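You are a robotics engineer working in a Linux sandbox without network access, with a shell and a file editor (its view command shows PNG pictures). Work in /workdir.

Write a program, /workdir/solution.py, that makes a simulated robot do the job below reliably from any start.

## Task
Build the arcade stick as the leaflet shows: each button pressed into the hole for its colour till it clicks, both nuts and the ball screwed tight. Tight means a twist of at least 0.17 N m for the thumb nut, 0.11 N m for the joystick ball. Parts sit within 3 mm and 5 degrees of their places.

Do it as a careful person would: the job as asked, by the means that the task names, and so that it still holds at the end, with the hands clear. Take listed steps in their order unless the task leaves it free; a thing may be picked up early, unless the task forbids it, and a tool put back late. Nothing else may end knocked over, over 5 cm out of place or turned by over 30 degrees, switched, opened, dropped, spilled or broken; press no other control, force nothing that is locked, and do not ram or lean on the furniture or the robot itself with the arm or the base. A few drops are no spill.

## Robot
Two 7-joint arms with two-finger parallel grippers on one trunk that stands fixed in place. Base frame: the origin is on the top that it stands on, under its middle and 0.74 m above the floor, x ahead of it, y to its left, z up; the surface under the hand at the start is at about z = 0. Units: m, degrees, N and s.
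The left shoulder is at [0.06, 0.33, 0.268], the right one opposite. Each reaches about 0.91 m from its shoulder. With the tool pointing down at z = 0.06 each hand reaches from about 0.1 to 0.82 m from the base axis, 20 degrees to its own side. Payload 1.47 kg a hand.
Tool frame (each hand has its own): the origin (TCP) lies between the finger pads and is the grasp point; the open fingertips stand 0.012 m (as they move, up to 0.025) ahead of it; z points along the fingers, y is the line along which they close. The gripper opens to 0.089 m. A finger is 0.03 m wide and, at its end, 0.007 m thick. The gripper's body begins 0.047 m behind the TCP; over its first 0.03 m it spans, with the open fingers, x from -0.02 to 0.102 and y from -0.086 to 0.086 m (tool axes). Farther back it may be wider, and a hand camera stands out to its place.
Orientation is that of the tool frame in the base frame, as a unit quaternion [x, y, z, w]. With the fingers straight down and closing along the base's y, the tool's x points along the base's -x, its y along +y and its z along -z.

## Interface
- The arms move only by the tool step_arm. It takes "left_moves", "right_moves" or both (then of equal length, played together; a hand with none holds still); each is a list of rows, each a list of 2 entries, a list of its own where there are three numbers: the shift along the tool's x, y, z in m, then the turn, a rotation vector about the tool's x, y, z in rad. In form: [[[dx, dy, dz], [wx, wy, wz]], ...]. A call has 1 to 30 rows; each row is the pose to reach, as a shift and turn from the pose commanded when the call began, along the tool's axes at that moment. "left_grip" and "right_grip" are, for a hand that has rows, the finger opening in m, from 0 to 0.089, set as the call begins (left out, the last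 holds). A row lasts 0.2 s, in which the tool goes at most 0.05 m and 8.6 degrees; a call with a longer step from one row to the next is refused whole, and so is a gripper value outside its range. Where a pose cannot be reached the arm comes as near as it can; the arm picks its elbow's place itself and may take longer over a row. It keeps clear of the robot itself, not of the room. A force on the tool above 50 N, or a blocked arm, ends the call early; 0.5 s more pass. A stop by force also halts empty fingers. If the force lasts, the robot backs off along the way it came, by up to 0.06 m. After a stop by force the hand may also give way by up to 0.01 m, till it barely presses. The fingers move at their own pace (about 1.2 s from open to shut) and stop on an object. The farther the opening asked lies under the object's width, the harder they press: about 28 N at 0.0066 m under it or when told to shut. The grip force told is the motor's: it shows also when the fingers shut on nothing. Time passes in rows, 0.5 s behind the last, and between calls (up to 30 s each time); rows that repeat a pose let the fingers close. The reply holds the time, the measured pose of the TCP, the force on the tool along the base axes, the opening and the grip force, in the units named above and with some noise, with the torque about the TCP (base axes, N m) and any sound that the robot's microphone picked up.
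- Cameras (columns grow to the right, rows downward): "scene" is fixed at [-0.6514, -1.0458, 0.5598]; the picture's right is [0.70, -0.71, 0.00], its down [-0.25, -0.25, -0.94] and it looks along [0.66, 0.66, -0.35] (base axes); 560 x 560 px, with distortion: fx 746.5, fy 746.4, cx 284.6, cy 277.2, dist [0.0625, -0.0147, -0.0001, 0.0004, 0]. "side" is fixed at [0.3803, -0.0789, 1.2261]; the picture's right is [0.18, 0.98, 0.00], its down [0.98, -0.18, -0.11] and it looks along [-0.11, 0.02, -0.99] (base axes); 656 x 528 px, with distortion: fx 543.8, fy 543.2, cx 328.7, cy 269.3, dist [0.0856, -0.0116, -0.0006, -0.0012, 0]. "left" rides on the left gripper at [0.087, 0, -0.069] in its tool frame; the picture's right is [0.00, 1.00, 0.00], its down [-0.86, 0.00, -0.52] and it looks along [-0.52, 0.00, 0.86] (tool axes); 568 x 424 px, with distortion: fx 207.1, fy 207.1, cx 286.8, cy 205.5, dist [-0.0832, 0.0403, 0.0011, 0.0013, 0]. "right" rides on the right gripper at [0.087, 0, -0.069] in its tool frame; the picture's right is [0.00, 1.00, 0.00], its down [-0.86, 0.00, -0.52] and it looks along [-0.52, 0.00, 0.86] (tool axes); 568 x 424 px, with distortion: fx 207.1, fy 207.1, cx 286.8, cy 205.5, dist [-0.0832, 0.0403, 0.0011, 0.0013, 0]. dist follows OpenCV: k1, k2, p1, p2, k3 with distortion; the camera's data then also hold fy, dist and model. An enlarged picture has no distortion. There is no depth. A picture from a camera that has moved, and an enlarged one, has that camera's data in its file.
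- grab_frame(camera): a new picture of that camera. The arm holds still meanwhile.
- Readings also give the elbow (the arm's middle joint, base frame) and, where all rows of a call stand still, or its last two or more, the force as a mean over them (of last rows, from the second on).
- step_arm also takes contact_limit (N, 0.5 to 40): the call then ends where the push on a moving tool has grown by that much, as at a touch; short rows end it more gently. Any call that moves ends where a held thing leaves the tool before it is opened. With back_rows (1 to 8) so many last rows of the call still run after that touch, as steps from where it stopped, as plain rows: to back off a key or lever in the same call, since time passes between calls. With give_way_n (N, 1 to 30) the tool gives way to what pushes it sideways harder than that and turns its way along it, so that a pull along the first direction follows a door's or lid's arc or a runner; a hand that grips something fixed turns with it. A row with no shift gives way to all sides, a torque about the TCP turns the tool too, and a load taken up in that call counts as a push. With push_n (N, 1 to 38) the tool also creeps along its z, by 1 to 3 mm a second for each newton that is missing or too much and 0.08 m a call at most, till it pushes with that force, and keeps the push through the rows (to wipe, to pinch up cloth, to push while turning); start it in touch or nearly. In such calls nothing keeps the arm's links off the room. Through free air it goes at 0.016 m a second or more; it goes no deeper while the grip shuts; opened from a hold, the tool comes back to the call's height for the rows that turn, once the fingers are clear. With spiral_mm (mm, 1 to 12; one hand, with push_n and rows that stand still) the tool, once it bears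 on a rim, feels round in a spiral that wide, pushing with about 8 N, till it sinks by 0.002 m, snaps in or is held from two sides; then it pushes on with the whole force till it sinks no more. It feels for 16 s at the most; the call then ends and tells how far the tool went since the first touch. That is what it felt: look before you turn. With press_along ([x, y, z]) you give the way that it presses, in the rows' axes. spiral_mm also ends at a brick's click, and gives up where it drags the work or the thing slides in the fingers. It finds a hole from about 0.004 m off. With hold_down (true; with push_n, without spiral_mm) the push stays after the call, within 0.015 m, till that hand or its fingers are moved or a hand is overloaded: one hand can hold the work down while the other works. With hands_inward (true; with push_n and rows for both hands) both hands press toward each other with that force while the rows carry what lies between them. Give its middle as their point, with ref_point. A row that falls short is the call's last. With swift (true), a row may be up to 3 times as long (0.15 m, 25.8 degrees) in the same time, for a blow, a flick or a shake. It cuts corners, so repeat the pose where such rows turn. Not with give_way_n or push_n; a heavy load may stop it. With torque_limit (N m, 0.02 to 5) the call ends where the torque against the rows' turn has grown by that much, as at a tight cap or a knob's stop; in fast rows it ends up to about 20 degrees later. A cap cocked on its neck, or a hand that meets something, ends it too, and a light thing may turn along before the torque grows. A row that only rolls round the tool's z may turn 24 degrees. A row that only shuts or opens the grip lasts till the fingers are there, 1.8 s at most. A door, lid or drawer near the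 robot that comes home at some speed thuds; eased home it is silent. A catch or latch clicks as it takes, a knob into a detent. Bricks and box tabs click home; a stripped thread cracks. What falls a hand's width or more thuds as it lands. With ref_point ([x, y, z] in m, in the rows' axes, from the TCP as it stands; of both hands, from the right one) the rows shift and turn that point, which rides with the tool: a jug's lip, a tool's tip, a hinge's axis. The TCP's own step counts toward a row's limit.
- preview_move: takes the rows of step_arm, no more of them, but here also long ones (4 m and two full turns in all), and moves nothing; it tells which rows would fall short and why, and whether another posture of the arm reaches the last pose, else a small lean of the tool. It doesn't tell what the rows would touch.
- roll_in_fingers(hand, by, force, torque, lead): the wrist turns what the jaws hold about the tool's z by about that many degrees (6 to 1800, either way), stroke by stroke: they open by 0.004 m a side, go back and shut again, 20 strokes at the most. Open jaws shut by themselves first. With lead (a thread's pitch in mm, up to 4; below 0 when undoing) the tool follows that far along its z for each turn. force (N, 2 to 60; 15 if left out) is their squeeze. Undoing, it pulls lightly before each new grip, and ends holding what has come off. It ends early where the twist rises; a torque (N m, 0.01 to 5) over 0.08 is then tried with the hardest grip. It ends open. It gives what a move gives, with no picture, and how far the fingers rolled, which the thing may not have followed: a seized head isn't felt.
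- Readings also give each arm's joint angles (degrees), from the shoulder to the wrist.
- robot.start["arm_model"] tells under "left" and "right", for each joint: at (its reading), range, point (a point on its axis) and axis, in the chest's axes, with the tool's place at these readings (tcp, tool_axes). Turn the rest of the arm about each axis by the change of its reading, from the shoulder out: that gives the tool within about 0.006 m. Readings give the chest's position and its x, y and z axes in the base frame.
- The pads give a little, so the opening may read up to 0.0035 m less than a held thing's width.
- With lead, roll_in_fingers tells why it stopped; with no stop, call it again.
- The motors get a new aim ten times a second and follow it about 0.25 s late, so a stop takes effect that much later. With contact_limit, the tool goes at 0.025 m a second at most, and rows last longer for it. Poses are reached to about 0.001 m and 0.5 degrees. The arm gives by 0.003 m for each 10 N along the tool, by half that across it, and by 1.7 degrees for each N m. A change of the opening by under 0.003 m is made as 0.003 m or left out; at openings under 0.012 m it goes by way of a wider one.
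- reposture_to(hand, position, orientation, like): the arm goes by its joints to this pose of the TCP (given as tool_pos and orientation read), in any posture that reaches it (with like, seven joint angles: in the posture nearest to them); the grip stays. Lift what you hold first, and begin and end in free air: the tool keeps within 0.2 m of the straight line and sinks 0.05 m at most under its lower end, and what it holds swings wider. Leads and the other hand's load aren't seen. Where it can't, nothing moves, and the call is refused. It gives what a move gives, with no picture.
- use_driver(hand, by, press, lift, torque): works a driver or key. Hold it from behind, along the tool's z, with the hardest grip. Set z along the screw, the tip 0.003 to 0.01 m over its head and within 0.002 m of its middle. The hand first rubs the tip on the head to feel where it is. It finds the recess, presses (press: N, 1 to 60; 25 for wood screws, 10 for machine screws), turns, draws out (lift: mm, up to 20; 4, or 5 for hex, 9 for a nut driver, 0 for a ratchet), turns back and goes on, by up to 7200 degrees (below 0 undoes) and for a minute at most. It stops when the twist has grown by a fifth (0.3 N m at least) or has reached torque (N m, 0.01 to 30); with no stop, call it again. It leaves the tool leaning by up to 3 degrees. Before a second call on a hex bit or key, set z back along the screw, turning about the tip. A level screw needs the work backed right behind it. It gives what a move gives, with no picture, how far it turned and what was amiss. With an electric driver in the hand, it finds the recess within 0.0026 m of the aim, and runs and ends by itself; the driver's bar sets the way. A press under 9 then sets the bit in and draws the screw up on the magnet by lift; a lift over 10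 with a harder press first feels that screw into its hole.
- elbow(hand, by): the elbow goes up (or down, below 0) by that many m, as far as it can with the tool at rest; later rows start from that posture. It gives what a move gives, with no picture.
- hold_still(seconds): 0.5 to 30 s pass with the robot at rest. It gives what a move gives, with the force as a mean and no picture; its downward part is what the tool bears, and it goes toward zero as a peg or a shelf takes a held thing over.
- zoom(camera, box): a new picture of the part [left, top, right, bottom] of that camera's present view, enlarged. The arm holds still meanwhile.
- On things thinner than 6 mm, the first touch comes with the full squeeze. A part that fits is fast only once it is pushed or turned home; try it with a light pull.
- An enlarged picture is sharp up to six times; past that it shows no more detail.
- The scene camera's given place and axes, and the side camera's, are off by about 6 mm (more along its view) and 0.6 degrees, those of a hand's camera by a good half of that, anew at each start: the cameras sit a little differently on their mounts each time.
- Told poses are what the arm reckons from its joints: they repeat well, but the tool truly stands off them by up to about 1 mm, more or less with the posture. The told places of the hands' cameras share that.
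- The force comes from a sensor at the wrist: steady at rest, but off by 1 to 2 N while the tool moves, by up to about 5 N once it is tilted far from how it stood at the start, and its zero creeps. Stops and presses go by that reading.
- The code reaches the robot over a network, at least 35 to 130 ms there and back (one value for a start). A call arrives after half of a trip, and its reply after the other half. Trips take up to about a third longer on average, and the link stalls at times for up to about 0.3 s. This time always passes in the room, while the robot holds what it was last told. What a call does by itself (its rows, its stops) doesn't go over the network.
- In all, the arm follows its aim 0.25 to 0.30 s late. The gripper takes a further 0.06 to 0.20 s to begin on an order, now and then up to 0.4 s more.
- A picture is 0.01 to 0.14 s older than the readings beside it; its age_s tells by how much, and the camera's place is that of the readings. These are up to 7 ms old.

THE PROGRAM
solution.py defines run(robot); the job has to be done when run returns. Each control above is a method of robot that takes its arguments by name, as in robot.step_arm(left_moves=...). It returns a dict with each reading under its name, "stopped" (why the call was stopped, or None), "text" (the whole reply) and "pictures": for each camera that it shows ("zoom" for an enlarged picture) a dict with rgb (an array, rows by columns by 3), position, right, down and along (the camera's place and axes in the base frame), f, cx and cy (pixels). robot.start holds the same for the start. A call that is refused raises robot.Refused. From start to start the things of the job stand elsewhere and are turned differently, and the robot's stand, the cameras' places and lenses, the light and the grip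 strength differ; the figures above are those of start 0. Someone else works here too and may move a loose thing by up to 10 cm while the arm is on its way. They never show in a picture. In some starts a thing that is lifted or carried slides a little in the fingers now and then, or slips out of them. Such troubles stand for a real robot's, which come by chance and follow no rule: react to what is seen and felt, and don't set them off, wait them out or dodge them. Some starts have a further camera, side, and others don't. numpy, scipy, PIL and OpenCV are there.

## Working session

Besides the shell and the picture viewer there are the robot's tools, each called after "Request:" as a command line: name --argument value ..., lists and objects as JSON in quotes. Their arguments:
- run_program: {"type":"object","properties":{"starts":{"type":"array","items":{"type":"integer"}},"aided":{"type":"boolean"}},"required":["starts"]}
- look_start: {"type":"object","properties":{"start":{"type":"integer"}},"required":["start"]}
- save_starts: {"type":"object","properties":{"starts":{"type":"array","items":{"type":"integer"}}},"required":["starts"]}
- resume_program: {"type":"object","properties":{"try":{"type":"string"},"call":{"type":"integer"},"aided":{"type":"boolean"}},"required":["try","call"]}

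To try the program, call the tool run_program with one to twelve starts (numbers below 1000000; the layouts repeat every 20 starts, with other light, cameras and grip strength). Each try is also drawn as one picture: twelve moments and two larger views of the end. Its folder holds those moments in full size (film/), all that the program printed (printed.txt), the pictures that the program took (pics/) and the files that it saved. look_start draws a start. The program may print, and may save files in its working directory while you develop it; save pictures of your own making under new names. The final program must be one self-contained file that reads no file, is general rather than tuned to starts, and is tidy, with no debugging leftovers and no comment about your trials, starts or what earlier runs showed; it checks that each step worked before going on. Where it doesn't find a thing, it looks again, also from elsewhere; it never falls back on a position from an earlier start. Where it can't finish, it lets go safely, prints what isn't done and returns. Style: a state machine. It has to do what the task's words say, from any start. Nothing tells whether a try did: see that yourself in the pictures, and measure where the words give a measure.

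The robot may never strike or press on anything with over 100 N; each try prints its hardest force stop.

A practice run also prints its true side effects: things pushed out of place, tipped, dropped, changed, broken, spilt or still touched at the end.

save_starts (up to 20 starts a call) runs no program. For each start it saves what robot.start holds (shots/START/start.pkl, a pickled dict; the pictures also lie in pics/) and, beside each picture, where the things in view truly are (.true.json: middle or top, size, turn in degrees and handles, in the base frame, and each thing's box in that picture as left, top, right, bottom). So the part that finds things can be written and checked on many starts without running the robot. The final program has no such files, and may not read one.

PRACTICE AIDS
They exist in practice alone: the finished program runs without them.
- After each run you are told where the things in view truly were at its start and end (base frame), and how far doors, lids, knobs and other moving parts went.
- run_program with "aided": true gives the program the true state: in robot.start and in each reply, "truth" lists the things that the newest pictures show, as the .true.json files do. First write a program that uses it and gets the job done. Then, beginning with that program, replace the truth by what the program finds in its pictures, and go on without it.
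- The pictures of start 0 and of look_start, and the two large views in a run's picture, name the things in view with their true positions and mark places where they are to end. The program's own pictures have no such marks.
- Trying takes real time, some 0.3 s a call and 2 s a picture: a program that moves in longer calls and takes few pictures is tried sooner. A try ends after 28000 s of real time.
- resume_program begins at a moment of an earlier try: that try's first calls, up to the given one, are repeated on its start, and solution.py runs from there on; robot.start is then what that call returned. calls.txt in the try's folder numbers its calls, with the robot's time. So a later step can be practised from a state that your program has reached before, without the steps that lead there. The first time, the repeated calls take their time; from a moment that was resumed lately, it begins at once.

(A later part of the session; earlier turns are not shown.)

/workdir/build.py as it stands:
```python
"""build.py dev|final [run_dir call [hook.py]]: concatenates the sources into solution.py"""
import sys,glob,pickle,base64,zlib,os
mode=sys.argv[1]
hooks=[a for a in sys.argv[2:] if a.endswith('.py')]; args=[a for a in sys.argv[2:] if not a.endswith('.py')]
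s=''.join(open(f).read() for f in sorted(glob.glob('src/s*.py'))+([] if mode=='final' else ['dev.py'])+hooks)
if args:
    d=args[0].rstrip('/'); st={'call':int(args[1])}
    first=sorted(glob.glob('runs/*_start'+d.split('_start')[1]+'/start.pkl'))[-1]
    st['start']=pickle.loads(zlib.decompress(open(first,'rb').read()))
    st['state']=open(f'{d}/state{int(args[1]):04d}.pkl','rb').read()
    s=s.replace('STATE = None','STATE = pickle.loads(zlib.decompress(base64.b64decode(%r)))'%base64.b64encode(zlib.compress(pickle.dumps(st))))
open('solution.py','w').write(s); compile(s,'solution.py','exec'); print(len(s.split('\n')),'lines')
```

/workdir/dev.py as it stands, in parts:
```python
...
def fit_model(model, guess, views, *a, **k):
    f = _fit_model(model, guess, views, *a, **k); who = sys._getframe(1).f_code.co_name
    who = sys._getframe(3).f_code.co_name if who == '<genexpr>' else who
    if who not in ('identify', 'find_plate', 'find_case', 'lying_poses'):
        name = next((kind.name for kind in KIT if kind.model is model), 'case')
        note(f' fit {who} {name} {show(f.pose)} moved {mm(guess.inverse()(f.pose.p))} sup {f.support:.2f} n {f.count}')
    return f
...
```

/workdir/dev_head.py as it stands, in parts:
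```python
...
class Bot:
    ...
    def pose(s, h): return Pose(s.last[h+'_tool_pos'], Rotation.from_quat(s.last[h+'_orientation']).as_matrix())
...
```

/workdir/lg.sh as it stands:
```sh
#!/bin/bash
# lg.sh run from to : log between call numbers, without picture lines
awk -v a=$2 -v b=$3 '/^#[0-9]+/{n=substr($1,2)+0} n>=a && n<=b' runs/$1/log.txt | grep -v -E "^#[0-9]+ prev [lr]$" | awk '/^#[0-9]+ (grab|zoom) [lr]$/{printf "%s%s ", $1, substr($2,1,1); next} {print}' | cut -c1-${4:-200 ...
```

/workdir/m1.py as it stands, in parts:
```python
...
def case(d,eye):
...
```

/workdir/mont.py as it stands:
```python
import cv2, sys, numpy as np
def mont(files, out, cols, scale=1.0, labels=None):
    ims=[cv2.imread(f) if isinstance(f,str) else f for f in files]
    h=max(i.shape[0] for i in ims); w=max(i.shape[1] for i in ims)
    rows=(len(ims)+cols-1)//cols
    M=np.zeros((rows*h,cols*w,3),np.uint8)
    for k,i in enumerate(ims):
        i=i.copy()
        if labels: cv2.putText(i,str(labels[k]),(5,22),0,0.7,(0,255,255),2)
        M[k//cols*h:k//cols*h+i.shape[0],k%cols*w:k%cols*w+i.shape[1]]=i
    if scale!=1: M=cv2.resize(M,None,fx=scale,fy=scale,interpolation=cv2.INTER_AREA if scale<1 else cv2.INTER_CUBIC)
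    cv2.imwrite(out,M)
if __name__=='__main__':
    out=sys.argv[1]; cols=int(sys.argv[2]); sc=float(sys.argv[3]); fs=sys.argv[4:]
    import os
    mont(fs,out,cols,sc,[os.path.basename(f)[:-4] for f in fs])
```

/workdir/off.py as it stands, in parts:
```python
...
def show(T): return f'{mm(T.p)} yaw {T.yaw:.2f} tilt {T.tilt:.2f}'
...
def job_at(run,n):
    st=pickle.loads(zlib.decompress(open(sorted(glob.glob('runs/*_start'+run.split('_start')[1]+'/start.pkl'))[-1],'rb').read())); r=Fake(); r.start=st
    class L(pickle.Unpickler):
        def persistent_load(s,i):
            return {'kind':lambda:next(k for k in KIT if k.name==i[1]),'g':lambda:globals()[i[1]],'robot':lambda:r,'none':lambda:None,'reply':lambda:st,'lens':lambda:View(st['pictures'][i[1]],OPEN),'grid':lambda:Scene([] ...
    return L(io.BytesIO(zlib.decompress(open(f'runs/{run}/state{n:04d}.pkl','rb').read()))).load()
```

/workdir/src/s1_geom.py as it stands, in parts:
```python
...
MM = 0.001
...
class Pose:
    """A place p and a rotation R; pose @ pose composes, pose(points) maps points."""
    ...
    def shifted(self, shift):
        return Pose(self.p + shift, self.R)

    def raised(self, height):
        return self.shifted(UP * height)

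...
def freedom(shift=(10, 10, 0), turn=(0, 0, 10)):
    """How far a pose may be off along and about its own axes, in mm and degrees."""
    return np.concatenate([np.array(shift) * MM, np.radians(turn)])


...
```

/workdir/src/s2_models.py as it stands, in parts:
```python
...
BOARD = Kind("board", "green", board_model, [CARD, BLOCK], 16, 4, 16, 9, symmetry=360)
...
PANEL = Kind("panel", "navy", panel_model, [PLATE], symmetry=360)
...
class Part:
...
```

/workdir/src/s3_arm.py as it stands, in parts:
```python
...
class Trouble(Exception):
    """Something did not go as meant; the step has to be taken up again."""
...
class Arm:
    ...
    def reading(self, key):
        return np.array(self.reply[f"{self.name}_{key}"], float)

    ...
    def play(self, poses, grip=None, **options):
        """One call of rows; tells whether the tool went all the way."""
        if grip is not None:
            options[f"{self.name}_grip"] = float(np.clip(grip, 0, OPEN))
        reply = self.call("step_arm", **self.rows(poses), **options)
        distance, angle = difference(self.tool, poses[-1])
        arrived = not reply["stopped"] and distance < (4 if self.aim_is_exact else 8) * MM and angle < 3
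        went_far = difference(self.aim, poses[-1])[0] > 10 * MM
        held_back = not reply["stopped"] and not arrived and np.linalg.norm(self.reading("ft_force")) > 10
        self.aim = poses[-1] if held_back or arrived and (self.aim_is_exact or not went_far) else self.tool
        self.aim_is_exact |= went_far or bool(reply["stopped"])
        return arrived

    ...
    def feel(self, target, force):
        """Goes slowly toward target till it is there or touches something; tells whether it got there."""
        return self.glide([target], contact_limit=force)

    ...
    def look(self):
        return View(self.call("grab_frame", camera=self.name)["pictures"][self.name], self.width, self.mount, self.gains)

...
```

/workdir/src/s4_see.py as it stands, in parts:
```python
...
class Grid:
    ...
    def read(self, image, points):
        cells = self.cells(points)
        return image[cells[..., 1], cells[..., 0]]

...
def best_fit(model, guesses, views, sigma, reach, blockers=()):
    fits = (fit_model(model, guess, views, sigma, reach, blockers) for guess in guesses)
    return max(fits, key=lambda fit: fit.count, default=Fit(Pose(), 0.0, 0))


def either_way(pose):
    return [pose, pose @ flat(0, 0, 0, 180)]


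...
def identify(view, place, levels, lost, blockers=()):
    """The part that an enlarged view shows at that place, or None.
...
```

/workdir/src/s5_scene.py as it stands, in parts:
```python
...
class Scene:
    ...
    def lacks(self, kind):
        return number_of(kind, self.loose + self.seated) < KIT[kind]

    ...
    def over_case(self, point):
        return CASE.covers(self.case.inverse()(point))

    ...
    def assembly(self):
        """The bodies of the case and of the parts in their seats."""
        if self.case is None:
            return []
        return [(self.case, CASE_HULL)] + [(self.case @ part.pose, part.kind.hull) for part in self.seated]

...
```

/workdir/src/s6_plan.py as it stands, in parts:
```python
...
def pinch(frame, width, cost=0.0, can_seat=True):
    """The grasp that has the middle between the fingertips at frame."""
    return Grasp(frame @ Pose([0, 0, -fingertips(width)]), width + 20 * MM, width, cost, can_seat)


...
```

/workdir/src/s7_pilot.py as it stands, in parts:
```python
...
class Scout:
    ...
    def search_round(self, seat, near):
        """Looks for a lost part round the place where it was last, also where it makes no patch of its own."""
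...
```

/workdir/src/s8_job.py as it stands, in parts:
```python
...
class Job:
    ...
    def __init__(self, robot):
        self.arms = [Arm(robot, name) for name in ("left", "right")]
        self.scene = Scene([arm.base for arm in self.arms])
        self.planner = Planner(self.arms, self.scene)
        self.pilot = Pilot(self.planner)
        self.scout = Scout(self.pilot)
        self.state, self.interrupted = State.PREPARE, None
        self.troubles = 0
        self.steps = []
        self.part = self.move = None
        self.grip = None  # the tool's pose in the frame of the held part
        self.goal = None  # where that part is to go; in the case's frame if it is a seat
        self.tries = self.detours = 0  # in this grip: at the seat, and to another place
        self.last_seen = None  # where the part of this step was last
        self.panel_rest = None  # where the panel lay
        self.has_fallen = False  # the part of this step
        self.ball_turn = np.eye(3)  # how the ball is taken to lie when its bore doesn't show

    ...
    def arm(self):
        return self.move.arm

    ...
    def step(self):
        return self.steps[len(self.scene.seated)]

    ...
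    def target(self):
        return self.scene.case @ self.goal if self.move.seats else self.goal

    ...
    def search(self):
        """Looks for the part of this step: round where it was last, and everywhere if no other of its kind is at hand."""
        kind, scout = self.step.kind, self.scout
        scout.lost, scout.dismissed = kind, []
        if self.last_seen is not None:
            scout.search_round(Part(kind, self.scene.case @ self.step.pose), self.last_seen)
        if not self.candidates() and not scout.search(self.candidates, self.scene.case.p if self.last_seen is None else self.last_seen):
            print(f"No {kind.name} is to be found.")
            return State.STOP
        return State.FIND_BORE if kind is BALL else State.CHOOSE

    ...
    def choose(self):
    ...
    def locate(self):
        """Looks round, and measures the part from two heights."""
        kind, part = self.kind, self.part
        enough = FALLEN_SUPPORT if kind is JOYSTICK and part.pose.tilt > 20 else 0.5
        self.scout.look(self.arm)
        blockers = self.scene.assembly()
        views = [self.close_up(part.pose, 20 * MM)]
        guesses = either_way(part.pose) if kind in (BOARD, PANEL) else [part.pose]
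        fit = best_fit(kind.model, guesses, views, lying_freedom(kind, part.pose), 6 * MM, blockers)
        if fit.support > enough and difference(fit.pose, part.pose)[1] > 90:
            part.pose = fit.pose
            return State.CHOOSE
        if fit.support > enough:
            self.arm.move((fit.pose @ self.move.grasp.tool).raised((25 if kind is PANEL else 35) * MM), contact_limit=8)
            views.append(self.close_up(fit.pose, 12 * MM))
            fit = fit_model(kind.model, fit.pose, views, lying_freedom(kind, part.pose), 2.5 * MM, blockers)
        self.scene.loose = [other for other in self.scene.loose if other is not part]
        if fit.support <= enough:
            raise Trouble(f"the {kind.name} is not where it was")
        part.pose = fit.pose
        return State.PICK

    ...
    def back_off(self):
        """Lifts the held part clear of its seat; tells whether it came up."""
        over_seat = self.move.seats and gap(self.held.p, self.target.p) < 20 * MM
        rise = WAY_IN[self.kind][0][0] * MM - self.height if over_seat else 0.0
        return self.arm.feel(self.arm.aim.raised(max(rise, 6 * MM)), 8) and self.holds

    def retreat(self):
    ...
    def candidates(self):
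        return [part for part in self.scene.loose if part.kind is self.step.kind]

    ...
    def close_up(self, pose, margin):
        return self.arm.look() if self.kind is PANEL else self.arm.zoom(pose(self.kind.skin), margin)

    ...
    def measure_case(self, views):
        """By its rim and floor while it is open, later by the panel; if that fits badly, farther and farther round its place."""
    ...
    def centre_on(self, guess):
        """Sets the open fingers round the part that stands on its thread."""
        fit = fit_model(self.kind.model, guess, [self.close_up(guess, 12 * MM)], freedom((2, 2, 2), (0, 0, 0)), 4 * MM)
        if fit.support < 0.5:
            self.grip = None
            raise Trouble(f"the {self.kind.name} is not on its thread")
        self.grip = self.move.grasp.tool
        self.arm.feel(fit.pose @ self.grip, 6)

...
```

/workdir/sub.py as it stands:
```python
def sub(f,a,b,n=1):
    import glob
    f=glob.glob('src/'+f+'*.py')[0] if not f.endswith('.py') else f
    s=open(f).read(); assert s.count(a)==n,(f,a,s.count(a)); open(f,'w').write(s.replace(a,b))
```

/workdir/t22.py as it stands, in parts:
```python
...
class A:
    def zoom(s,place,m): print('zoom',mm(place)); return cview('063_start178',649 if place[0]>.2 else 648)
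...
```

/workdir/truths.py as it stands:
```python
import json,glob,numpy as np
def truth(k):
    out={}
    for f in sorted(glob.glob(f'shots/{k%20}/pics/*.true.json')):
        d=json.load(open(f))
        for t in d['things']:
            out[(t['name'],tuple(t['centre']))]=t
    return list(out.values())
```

```bash
cd /workdir && cat > e2.py <<'E'
from sub import sub
sub('s4',"def either_way(pose):",'''def round_about(pose):
    """Guesses for a fit that may catch on the wrong edges."""
    return [pose] + [pose.shifted(side * axis * 3 * MM) for axis in np.eye(3) for side in (1, -1)]


def either_way(pose):''')
sub('s8',"guesses = either_way(part.pose) if kind in (BOARD, PANEL) else [part.pose]","guesses = either_way(part.pose) if kind in (BOARD, PANEL) else round_about(part.pose)")
sub('s8',"fit = fit_model(self.kind.model, guess, [self.close_up(guess, 12 * MM)], freedom((2, 2, 2), (0, 0, 0)), 4 * MM)",
 "fit = best_fit(self.kind.model, round_about(guess), [self.close_up(guess, 12 * MM)], freedom((2, 2, 2), (0, 0, 0)), 4 * MM)")
sub('s8',"""            self.grip = None
            raise Trouble(f"the {self.kind.name} is not on its thread")""","""            self.grip, self.last_seen = None, self.target.p
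            raise Trouble(f"the {self.kind.name} is not on its thread")""")
sub('s8',"""        self.scout.look(self.arm)
        blockers = self.scene.assembly()
""","""        if self.scene.covered and self.scene.over_case(part.pose.p):
            self.measure_case([self.arm.look()])
        self.scout.look(self.arm)
        blockers = self.scene.assembly()
""")
sub('s8','''        """Lifts the held part clear of its seat; tells whether it came up."""''','''        """Lifts the held part clear of its seat; tells whether it came up freely."""''')
sub('s8',"        return self.arm.feel(self.arm.aim.raised(max(rise, 6 * MM)), 8) and self.holds","""        self.arm.feel(self.arm.aim.raised(max(rise, 6 * MM)), 8)
        return self.holds and not self.arm.reply["stopped"]""")
sub('s3','np.linalg.norm(self.reading("ft_force")) > 10','np.linalg.norm(self.reading("ft_force")) > 7')
sub('s8','''        """Looks for the part of this step: round where it was last, and everywhere if no other of its kind is at hand."""
        kind, scout = self.step.kind, self.scout
        scout.lost, scout.dismissed = kind, []
        if self.last_seen is not None:
            scout.search_round(Part(kind, self.scene.case @ self.step.pose), self.last_seen)
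        if not self.candidates() and not scout.search(self.candidates, self.scene.case.p if self.last_seen is None else self.last_seen):
''','''        """Looks for the part of this step: round where it was last, and then everywhere."""
        kind, scene, scout = self.step.kind, self.scene, self.scout
        scout.lost, scout.dismissed = kind, []
        if self.last_seen is not None:
            scout.search_round(Part(kind, scene.case @ self.step.pose), self.last_seen)
        if scene.lacks(kind):
            scout.search(lambda: not scene.lacks(kind), scene.case.p if self.last_seen is None else self.last_seen)
        if not self.candidates():
''')
E
python3 e2.py && sed -i "s/who = sys._getframe(3).f_code.co_name if who == '<genexpr>' else who/k = 1\n    while who in ('<genexpr>', 'best_fit'): k += 1; who = sys._getframe(k).f_code.co_name/" dev.py && python3 build.py dev runs/064_start187 255 && ls runs/064_start187/state025* runs/064_start187/state022*
```

```text
2629 lines
runs/064_start187/state0222.pkl
runs/064_start187/state0226.pkl
runs/064_start187/state0228.pkl
runs/064_start187/state0252.pkl
runs/064_start187/state0255.pkl
runs/064_start187/state0258.pkl
```

```bash
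cd /workdir && cat h_stop.py && sed -i 's/STOP_AT *= *16/STOP_AT = 6/' h_stop.py && python3 build.py dev runs/064_start187 258 h_stop.py && grep -n STOP_AT solution.py
```

```text
def HOOK(job):
    choose = Job.choose
    Job.choose = lambda self: State.DONE if len(self.scene.seated) >= STOP_AT else choose(self)
STOP_AT = 16
2634 lines
2632:    Job.choose = lambda self: State.DONE if len(self.scene.seated) >= STOP_AT else choose(self)
2633:STOP_AT = 6
```

Request:
resume_program --try "runs/064_start187" --call 258

```text
start 187: the program ran to its end; ended at 1410 s after 424 calls; force stops 0; side effects: none; picture: runs/065_start187/film.png
truly, at the start (base frame, m): circuit board middle [0.481, 0.465, 0.014], turned 87.0 degrees; joystick unit middle [0.434, 0.092, 0.039], turned -170.0 degrees; button panel middle [0.247, 0.396, 0.026], turned -98.0 degrees; shaft sleeve middle [0.257, -0.298, 0.015], turned 140.0 degrees; dust washer middle [0.449, -0.382, 0.019], turned -92.0 degrees; thumb nut middle [0.267, -0.252, 0.007], turned -134.0 degrees; thumb nut middle [0.156, -0.128, 0.007], turned -85.0 degrees; orange arcade button middle [0.53, -0.112, 0.015], turned -134.0 degrees; teal arcade button middle [0.141, 0.047, 0.015], turned 120.0 degrees; white arcade button middle [0.308, -0.381, 0.015], turned 178.0 degrees; purple arcade button middle [0.522, -0.002, 0.015], turned 49.0 degrees; teal arcade button middle [0.099, -0.03, 0.015], turned 141.0 degrees; purple arcade button middle [0.263, -0.187, 0.015], turned -63.0 degrees; orange arcade button middle [0.193, -0.218, 0.015], turned -167.0 degrees; white arcade button middle [0.383, -0.265, 0.015], turned -74.0 degrees; start button middle [0.368, -0.202, 0.015], turned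 140.0 degrees
truly, at the end (base frame, m): circuit board middle [0.295, 0.012, 0.018], turned -87.0 degrees; joystick unit middle [0.282, 0.136, 0.047], turned -177.0 degrees; button panel middle [0.294, 0.052, 0.048], turned -87.0 degrees; shaft sleeve middle [0.257, -0.298, 0.015], turned 140.0 degrees; dust washer middle [0.449, -0.382, 0.019], turned -92.0 degrees; thumb nut middle [0.382, 0.13, 0.012], turned -177.0 degrees; thumb nut middle [0.349, 0.177, 0.057], turned -56.0 degrees; orange arcade button middle [0.53, -0.112, 0.015], turned -134.0 degrees; teal arcade button middle [0.141, 0.047, 0.015], turned 120.0 degrees; white arcade button middle [0.308, -0.381, 0.015], turned 178.0 degrees; purple arcade button middle [0.522, -0.002, 0.015], turned 49.0 degrees; teal arcade button middle [0.099, -0.03, 0.015], turned 141.0 degrees; purple arcade button middle [0.263, -0.187, 0.015], turned -63.0 degrees; orange arcade button middle [0.193, -0.218, 0.015], turned -167.0 degrees; white arcade button middle [0.383, -0.265, 0.015], turned -74.0 degrees; start button middle [0.368, -0.202, 0.015], turned 140.0 degrees
APPROACH: the right arm finds no way to its place
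LOCATE: the thumb nut is not where it was
LOCATE: the thumb nut is not where it was
SEARCH: reposture_to was refused: it found no way there; nothing moved
PICK: the fingers met something on their way to the thumb nut
LOCATE: the right hand was stopped short: stopped in row 3 (right hand): the force on the tool changed by as much as was asked; the commanded pose now lies on the row's line, as far along as the tool got
LOCATE: the right hand was stopped short: stopped in row 3 (right hand): the force on the tool changed by as much as was asked; the commanded pose now lies on the row's line, as far along as the tool got
LOCATE: the left hand was stopped short: stopped in row 3 (left hand): the force on the tool changed by as much as was asked; the commanded pose now lies on the row's line, as far along as the tool got
LOCATE: the thumb nut is not where it was
PICK: the fingers met something on their way to the thumb nut
LOCATE: the thumb nut is not where it was
LOCATE: the thumb nut is not where it was
LOCATE: the thumb nut is not where it was
PICK: the fingers met something on their way to the thumb nut
APPROACH: the left arm finds no way to its place
Not done: thumb nut, start button, orange button, teal button, white button, purple button, teal button, purple button, orange button, white button, sleeve, washer, ball
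calls 682 time 1410s cpu 567s hues ['orange', 'teal', 'grey', 'purple', 'teal', 'purple', 'orange', 'grey']
```

```bash
cd /workdir; grep -E "^== APPROACH|TROUBLE| add |^== (TIGHTEN|CHECK)" runs/065_start187/log.txt | cut -c1-200 | head -70
```

```text
>>  add thumb nut [348.9 176.   54.7] yaw 0.0 tilt 0.0
>>  add thumb nut [219.4  76.8  39.2] yaw 150.3 tilt 58.5
== APPROACH after #285 thumb nut left cost 1.1 seats True stance 0/0 from [348.9 176.   54.7] yaw 150.0 tilt 0.0 to [361.9 171.7  49.8] yaw -134.9 tilt 0.0
== TIGHTEN after #302 foot [ 0.6 -3.1  4.8]
== CHECK after #369 foot [ 0.  -2.3 -0.6]
== APPROACH after #377 thumb nut right cost 11.9 seats True stance 0/0 from [219.4  76.8  39.2] yaw -178.1 tilt 58.5 to [234.5 -72.   50.7] yaw -42.7 tilt 0.0
!! TROUBLE approach the right arm finds no way to its place
== APPROACH after #389 thumb nut left cost 12.3 seats True stance 0/0 from [219.4  76.8  39.2] yaw -178.1 tilt 58.5 to [234.5 -72.   50.7] yaw -162.7 tilt 0.0
>>  add orange button [ 530.9 -113.4   -3.5] yaw 0.0 tilt 0.0
>>  add start button [ 367.8 -204.9   -4.4] yaw 0.0 tilt 0.0
!! TROUBLE locate the thumb nut is not where it was
>>  add start button [ 368.6 -204.9   -4.4] yaw 0.0 tilt 0.0
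>>  add thumb nut [264.1  32.2  77.2] yaw 144.0 tilt 72.4
== APPROACH after #420 thumb nut right cost 2.5 seats True stance 0/0 from [264.1  32.2  77.2] yaw -154.6 tilt 72.4 to [237.  -71.5  49.9] yaw -42.4 tilt 0.0
>>  add start button [ 367.5 -206.8   -4.4] yaw 0.0 tilt 0.0
!! TROUBLE locate the thumb nut is not where it was
!! TROUBLE search reposture_to was refused: it found no way there; nothing moved
>>  add thumb nut [378.9 124.1  20.3] yaw -84.1 tilt 92.3
== APPROACH after #480 thumb nut right cost 55.6 seats False stance 0/0 from [378.9 124.1  20.3] yaw -175.9 tilt 92.3 to [463.8 105.9  12.3] yaw -43.6 tilt 90.0
!! TROUBLE pick the fingers met something on their way to the thumb nut
>>  add thumb nut [379.7 123.9  11.5] yaw 86.2 tilt 89.6
== APPROACH after #508 thumb nut right cost 54.5 seats False stance 0/0 from [379.7 123.9  11.5] yaw 92.4 tilt 89.6 to [476.2  94.1  12.3] yaw 136.4 tilt 90.0
!! TROUBLE locate the right hand was stopped short: stopped in row 3 (right hand): the force on the tool changed by as much as was asked; the commanded pose now lies on the row's line, as far along as
== APPROACH after #518 thumb nut right cost 55.0 seats False stance 0/0 from [379.7 123.9  11.5] yaw 92.4 tilt 89.6 to [463.8 105.9  12.3] yaw -43.6 tilt 90.0
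!! TROUBLE locate the right hand was stopped short: stopped in row 3 (right hand): the force on the tool changed by as much as was asked; the commanded pose now lies on the row's line, as far along as
== APPROACH after #529 thumb nut left cost 56.4 seats False stance 0/0 from [379.7 123.9  11.5] yaw 92.4 tilt 89.6 to [487.2 172.   12.3] yaw 70.8 tilt 90.0
!! TROUBLE locate the left hand was stopped short: stopped in row 3 (left hand): the force on the tool changed by as much as was asked; the commanded pose now lies on the row's line, as far along as t
== APPROACH after #543 thumb nut left cost 57.2 seats False stance 0/0 from [379.7 123.9  11.5] yaw 92.4 tilt 89.6 to [492.8 188.   12.3] yaw -109.2 tilt 90.0
!! TROUBLE locate the thumb nut is not where it was
>>  add thumb nut [380.  123.7  12.3] yaw 86.1 tilt 89.5
== APPROACH after #560 thumb nut right cost 55.8 seats False stance 0/0 from [380.  123.7  12.3] yaw -178.5 tilt 89.5 to [476.2  94.1  12.3] yaw 136.4 tilt 90.0
>>  add orange button [ 191.7 -222.1    0. ] yaw 0.0 tilt 0.0
>>  add thumb nut [ 130.9 -239.4   27.6] yaw -92.2 tilt 168.2
!! TROUBLE pick the fingers met something on their way to the thumb nut
== APPROACH after #574 thumb nut left cost 17.5 seats False stance 0/0 from [ 130.9 -239.4   27.6] yaw -86.2 tilt 168.2 to [487.2 172.   12.3] yaw 70.8 tilt 90.0
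!! TROUBLE locate the thumb nut is not where it was
>>  add thumb nut [290.6  11.4  65.3] yaw -59.1 tilt 4.1
== APPROACH after #601 thumb nut right cost 0.9 seats True stance 0/0 from [290.6  11.4  65.3] yaw -148.7 tilt 4.1 to [237.6 -73.   49.1] yaw -42.4 tilt 0.0
!! TROUBLE locate the thumb nut is not where it was
>>  add thumb nut [298.8  -3.8  69.4] yaw 149.8 tilt 3.4
== APPROACH after #622 thumb nut right cost 0.9 seats True stance 0/0 from [298.8  -3.8  69.4] yaw -118.9 tilt 3.4 to [237.8 -72.7  50.3] yaw -42.4 tilt 0.0
!! TROUBLE locate the thumb nut is not where it was
>>  add thumb nut [382.4 122.1  10.7] yaw 86.4 tilt 89.5
== APPROACH after #661 thumb nut left cost 42.5 seats False stance 0/0 from [382.4 122.1  10.7] yaw -178.1 tilt 89.5 to [487.2 172.   12.3] yaw 70.8 tilt 90.0
>>  add thumb nut [ 118.8 -245.2   26.5] yaw -61.4 tilt 168.8
!! TROUBLE pick the fingers met something on their way to the thumb nut
== APPROACH after #675 thumb nut left cost 19.5 seats False stance 0/0 from [ 118.8 -245.2   26.5] yaw -52.0 tilt 168.8 to [487.2 172.   12.3] yaw 70.8 tilt 90.0
!! TROUBLE approach the left arm finds no way to its place
```

```bash
cd /workdir && grep -B1 " add thumb nut" runs/065_start187/log.txt | grep -v "^--" | cut -c1-70 | paste - - ; python3 mont.py my/a.png 4 0.6 $(grep -B1 " add thumb nut" runs/065_start187/log.txt | grep -oE "^#[0-9]+" | tr -d '#' | awk '{printf "runs/065_start187/p%04d.jpg ", $1}')
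```

```text
#267 zoom l	>>  add thumb nut [348.9 176.   54.7] yaw 0.0 tilt 0.0
#285 zoom l	>>  add thumb nut [219.4  76.8  39.2] yaw 150.3 tilt 58.5
#420 zoom l	>>  add thumb nut [264.1  32.2  77.2] yaw 144.0 tilt 72.4
#480 zoom l	>>  add thumb nut [378.9 124.1  20.3] yaw -84.1 tilt 92.3
#507 zoom l	>>  add thumb nut [379.7 123.9  11.5] yaw 86.2 tilt 89.6
#560 zoom l	>>  add thumb nut [380.  123.7  12.3] yaw 86.1 tilt 89.5
#567 zoom r	>>  add thumb nut [ 130.9 -239.4   27.6] yaw -92.2 tilt 168.2
#601 zoom r	>>  add thumb nut [290.6  11.4  65.3] yaw -59.1 tilt 4.1
#622 zoom r	>>  add thumb nut [298.8  -3.8  69.4] yaw 149.8 tilt 3.4
#660 zoom r	>>  add thumb nut [382.4 122.1  10.7] yaw 86.4 tilt 89.5
#669 zoom l	>>  add thumb nut [ 118.8 -245.2   26.5] yaw -61.4 tilt 168.8
```

View /workdir/my/a.png

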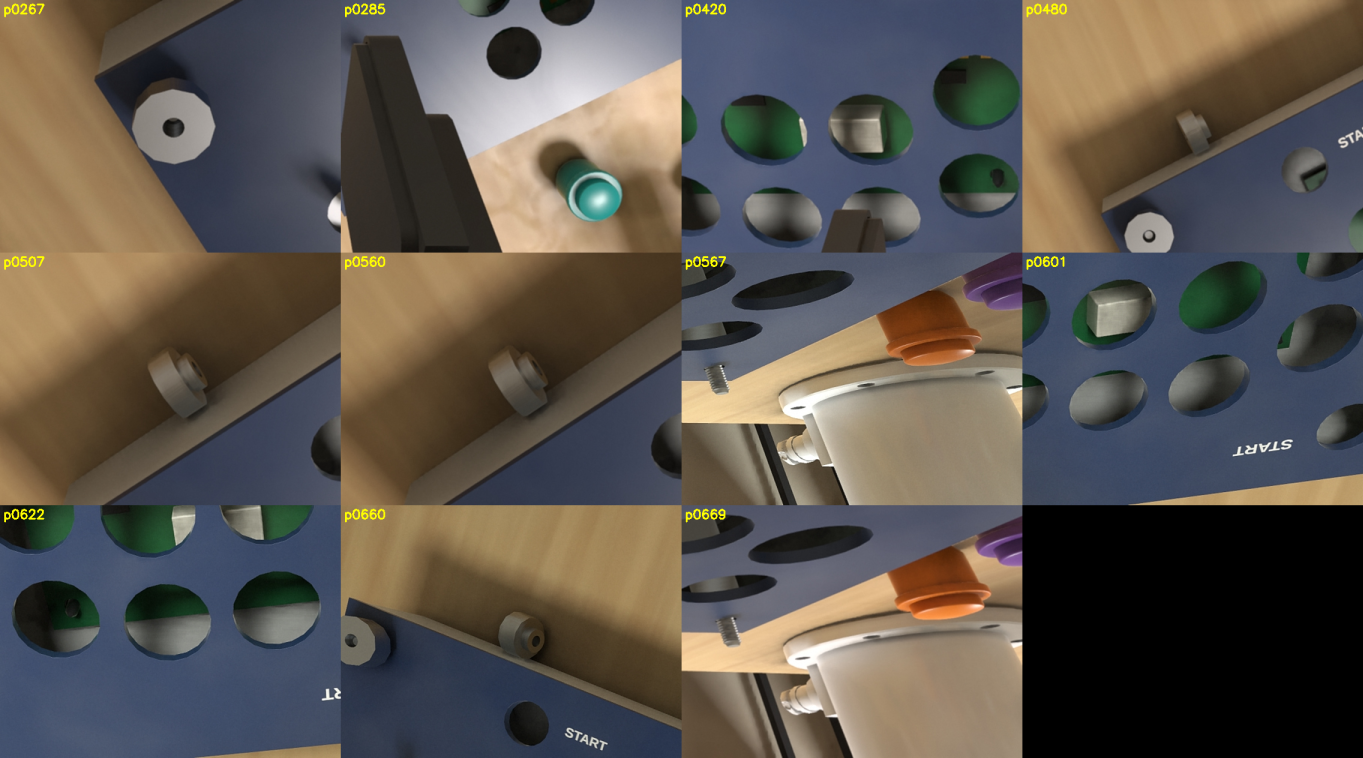

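```bash
cd /workdir && cat > e3.py <<'E'
from sub import sub
sub('s4',"""                if fit.count > 20 and fit.support * weight > best_score:
""","""                afloat = fit.pose(kind.skin)[:, 2].min() > (level + 13) * MM
                if fit.count > 20 and fit.support * weight > best_score and not afloat:
""")
sub('s7',"""        part = identify(arm.zoom(place, margin * MM), place, levels, self.lost, blockers)
""","""        lost = self.lost if self.lost in levels and self.scene.lacks(self.lost) else None
        part = identify(arm.zoom(place, margin * MM), place, levels, lost, blockers)
""")
sub('s6',"""        for side in (1, -1):
            by_its_ends = Pose([5 * MM, 0, length / 2], np.array([[0, side, 0], [0, 0, side], [1, 0, 0]]).T)
            yield pinch(by_its_ends, length, 1.0, False)
""","""        for side, aside in itertools.product((1, -1), (0, 10, -10)):  # off its middle, the fingers keep clear of a wall
            by_its_ends = Pose([5 * MM, aside * MM, length / 2], np.array([[0, side, 0], [0, 0, side], [1, 0, 0]]).T)
            yield pinch(by_its_ends, length, 1.0 + abs(aside) / 5, False)
""")
sub('s8',"PATIENCE = 14","PATIENCE = 20")
E
python3 e3.py; cat > t25.py <<'E'
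exec(open('off.py').read())
for n in (508,560):
    job=job_at('065_start187',n); job.planner.failed=[]
    print(show(job.scene.case),[show(p.pose) for p in job.candidates()])
    job.choose(); mv=job.move
    print(mv.arm.name,round(mv.cost,1),mv.seats,show(mv.start),show(mv.start@mv.grasp.tool),round(mv.grasp.width*1e3),show(mv.goal))
E
ls runs/065_start187/state05[06]*; python3 t25.py
```

```text
runs/065_start187/state0500.pkl
runs/065_start187/state0508.pkl
runs/065_start187/state0560.pkl
[293.94  51.69  -0.87] yaw -87.39 tilt 0.00 ['[379.68 123.86  11.54] yaw 86.22 tilt 89.62']
right 22.0 False [379.68 123.86  11.54] yaw 92.44 tilt 89.62 [389.4  130.65  31.53] yaw -177.56 tilt 179.62 13 [463.85 105.87  12.33] yaw -43.64 tilt 90.00
[293.94  51.69  -0.87] yaw -87.39 tilt 0.00 ['[379.96 123.7   12.28] yaw 86.15 tilt 89.55']
right 21.8 False [379.96 123.7   12.28] yaw 92.29 tilt 89.55 [389.7  130.44  32.27] yaw -177.71 tilt 179.55 13 [463.85 105.87  12.33] yaw -43.64 tilt 90.00
```

```bash
cd /workdir && wc -l runs/065_start187/calls.txt && sed -n '1p;258,260p;507,509p' runs/065_start187/calls.txt | cut -c1-120 && python3 build.py dev runs/065_start187 508 h_stop.py
```

```text
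678 runs/065_start187/calls.txt
1 1.2 s step_arm
258 366.7 s step_arm
259 366.9 s preview_move
260 369.5 s step_arm
507 991.0 s zoom
508 998.6 s reposture_to
509 1001.9 s reposture_to
2636 lines
```

```bash
cd /workdir && grep -E "^#(50[3-9]|51[0-1]) " runs/065_start187/log.txt | cut -c1-100; sed -n '500,512p' runs/065_start187/calls.txt; grep -n REFUSED runs/065_start187/log.txt | cut -c1-80
```

```text
#503 978s repo r  p 220.0,-674.4,329.9 q -66,-19,1,120,0,80,0 F -0,0,-0 w 32.8/0 
#504 981s repo l  p 378.3,124.0,200.0 q 32,-15,1,138,0,58,0 F -0,-1,1 w 44.4/0 
#505 grab l
#506 zoom l
#507 zoom l
#508 zoom l
#509 999s repo l  p 398.8,502.2,330.9 q -26,-19,-1,119,-0,80,0 F -0,-0,0 w 44.4/0 
#510 1002s repo r  p 299.3,16.0,199.9 q 50,-8,5,130,1,57,52 F -0,-0,-0 w 32.8/0 
#511 prev r
500 971.2 s preview_move
501 974.6 s step_arm
502 978.5 s reposture_to
503 980.6 s reposture_to
504 980.6 s grab_frame
505 982.4 s zoom
506 986.6 s zoom
507 991.0 s zoom
508 998.6 s reposture_to
509 1001.9 s reposture_to
510 1002.0 s preview_move
511 1004.4 s step_arm
512 1004.5 s grab_frame
286:#451 reposture_to right REFUSED it found no way there; nothing moved
662:#679 reposture_to left REFUSED it found no way there; nothing moved
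663:#680 reposture_to left REFUSED it found no way there; nothing moved
664:#681 reposture_to left REFUSED it found no way there; nothing moved
```

Request:
resume_program --try "runs/065_start187" --call 507

```text
start 187: the program ran to its end; ended at 1469 s after 257 calls; force stops 0; side effects: none; picture: runs/066_start187/film.png
truly, at the start (base frame, m): circuit board middle [0.481, 0.465, 0.014], turned 87.0 degrees; joystick unit middle [0.434, 0.092, 0.039], turned -170.0 degrees; button panel middle [0.247, 0.396, 0.026], turned -98.0 degrees; shaft sleeve middle [0.257, -0.298, 0.015], turned 140.0 degrees; dust washer middle [0.449, -0.382, 0.019], turned -92.0 degrees; thumb nut middle [0.267, -0.252, 0.007], turned -134.0 degrees; thumb nut middle [0.156, -0.128, 0.007], turned -85.0 degrees; orange arcade button middle [0.53, -0.112, 0.015], turned -134.0 degrees; teal arcade button middle [0.141, 0.047, 0.015], turned 120.0 degrees; white arcade button middle [0.308, -0.381, 0.015], turned 178.0 degrees; purple arcade button middle [0.522, -0.002, 0.015], turned 49.0 degrees; teal arcade button middle [0.099, -0.03, 0.015], turned 141.0 degrees; purple arcade button middle [0.263, -0.187, 0.015], turned -63.0 degrees; orange arcade button middle [0.193, -0.218, 0.015], turned -167.0 degrees; white arcade button middle [0.383, -0.265, 0.015], turned -74.0 degrees; start button middle [0.368, -0.202, 0.015], turned 140.0 degrees
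truly, at the end (base frame, m): circuit board middle [0.295, 0.012, 0.018], turned -88.0 degrees; joystick unit middle [0.281, 0.137, 0.047], turned -178.0 degrees; button panel middle [0.293, 0.053, 0.048], turned -88.0 degrees; shaft sleeve middle [0.257, -0.298, 0.015], turned 140.0 degrees; dust washer middle [0.449, -0.382, 0.019], turned -92.0 degrees; thumb nut middle [0.236, -0.072, 0.057], turned -108.0 degrees; thumb nut middle [0.35, 0.177, 0.057], turned -56.0 degrees; orange arcade button middle [0.53, -0.112, 0.015], turned -134.0 degrees; teal arcade button middle [0.141, 0.047, 0.015], turned 120.0 degrees; white arcade button middle [0.308, -0.381, 0.015], turned 178.0 degrees; purple arcade button middle [0.522, -0.002, 0.015], turned 49.0 degrees; teal arcade button middle [0.099, -0.03, 0.015], turned 141.0 degrees; purple arcade button middle [0.263, -0.187, 0.015], turned -63.0 degrees; orange arcade button middle [0.193, -0.218, 0.015], turned -167.0 degrees; white arcade button middle [0.383, -0.265, 0.015], turned -74.0 degrees; start button middle [0.344, 0.09, 0.046], turned 143.0 degrees
PICK: the fingers met something on their way to the thumb nut
LOCATE: the thumb nut is not where it was
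PICK: the fingers met something on their way to the thumb nut
calls 765 time 1469s cpu 69s hues ['orange', 'teal', 'grey', 'purple', 'teal', 'purple', 'orange', 'grey']
```

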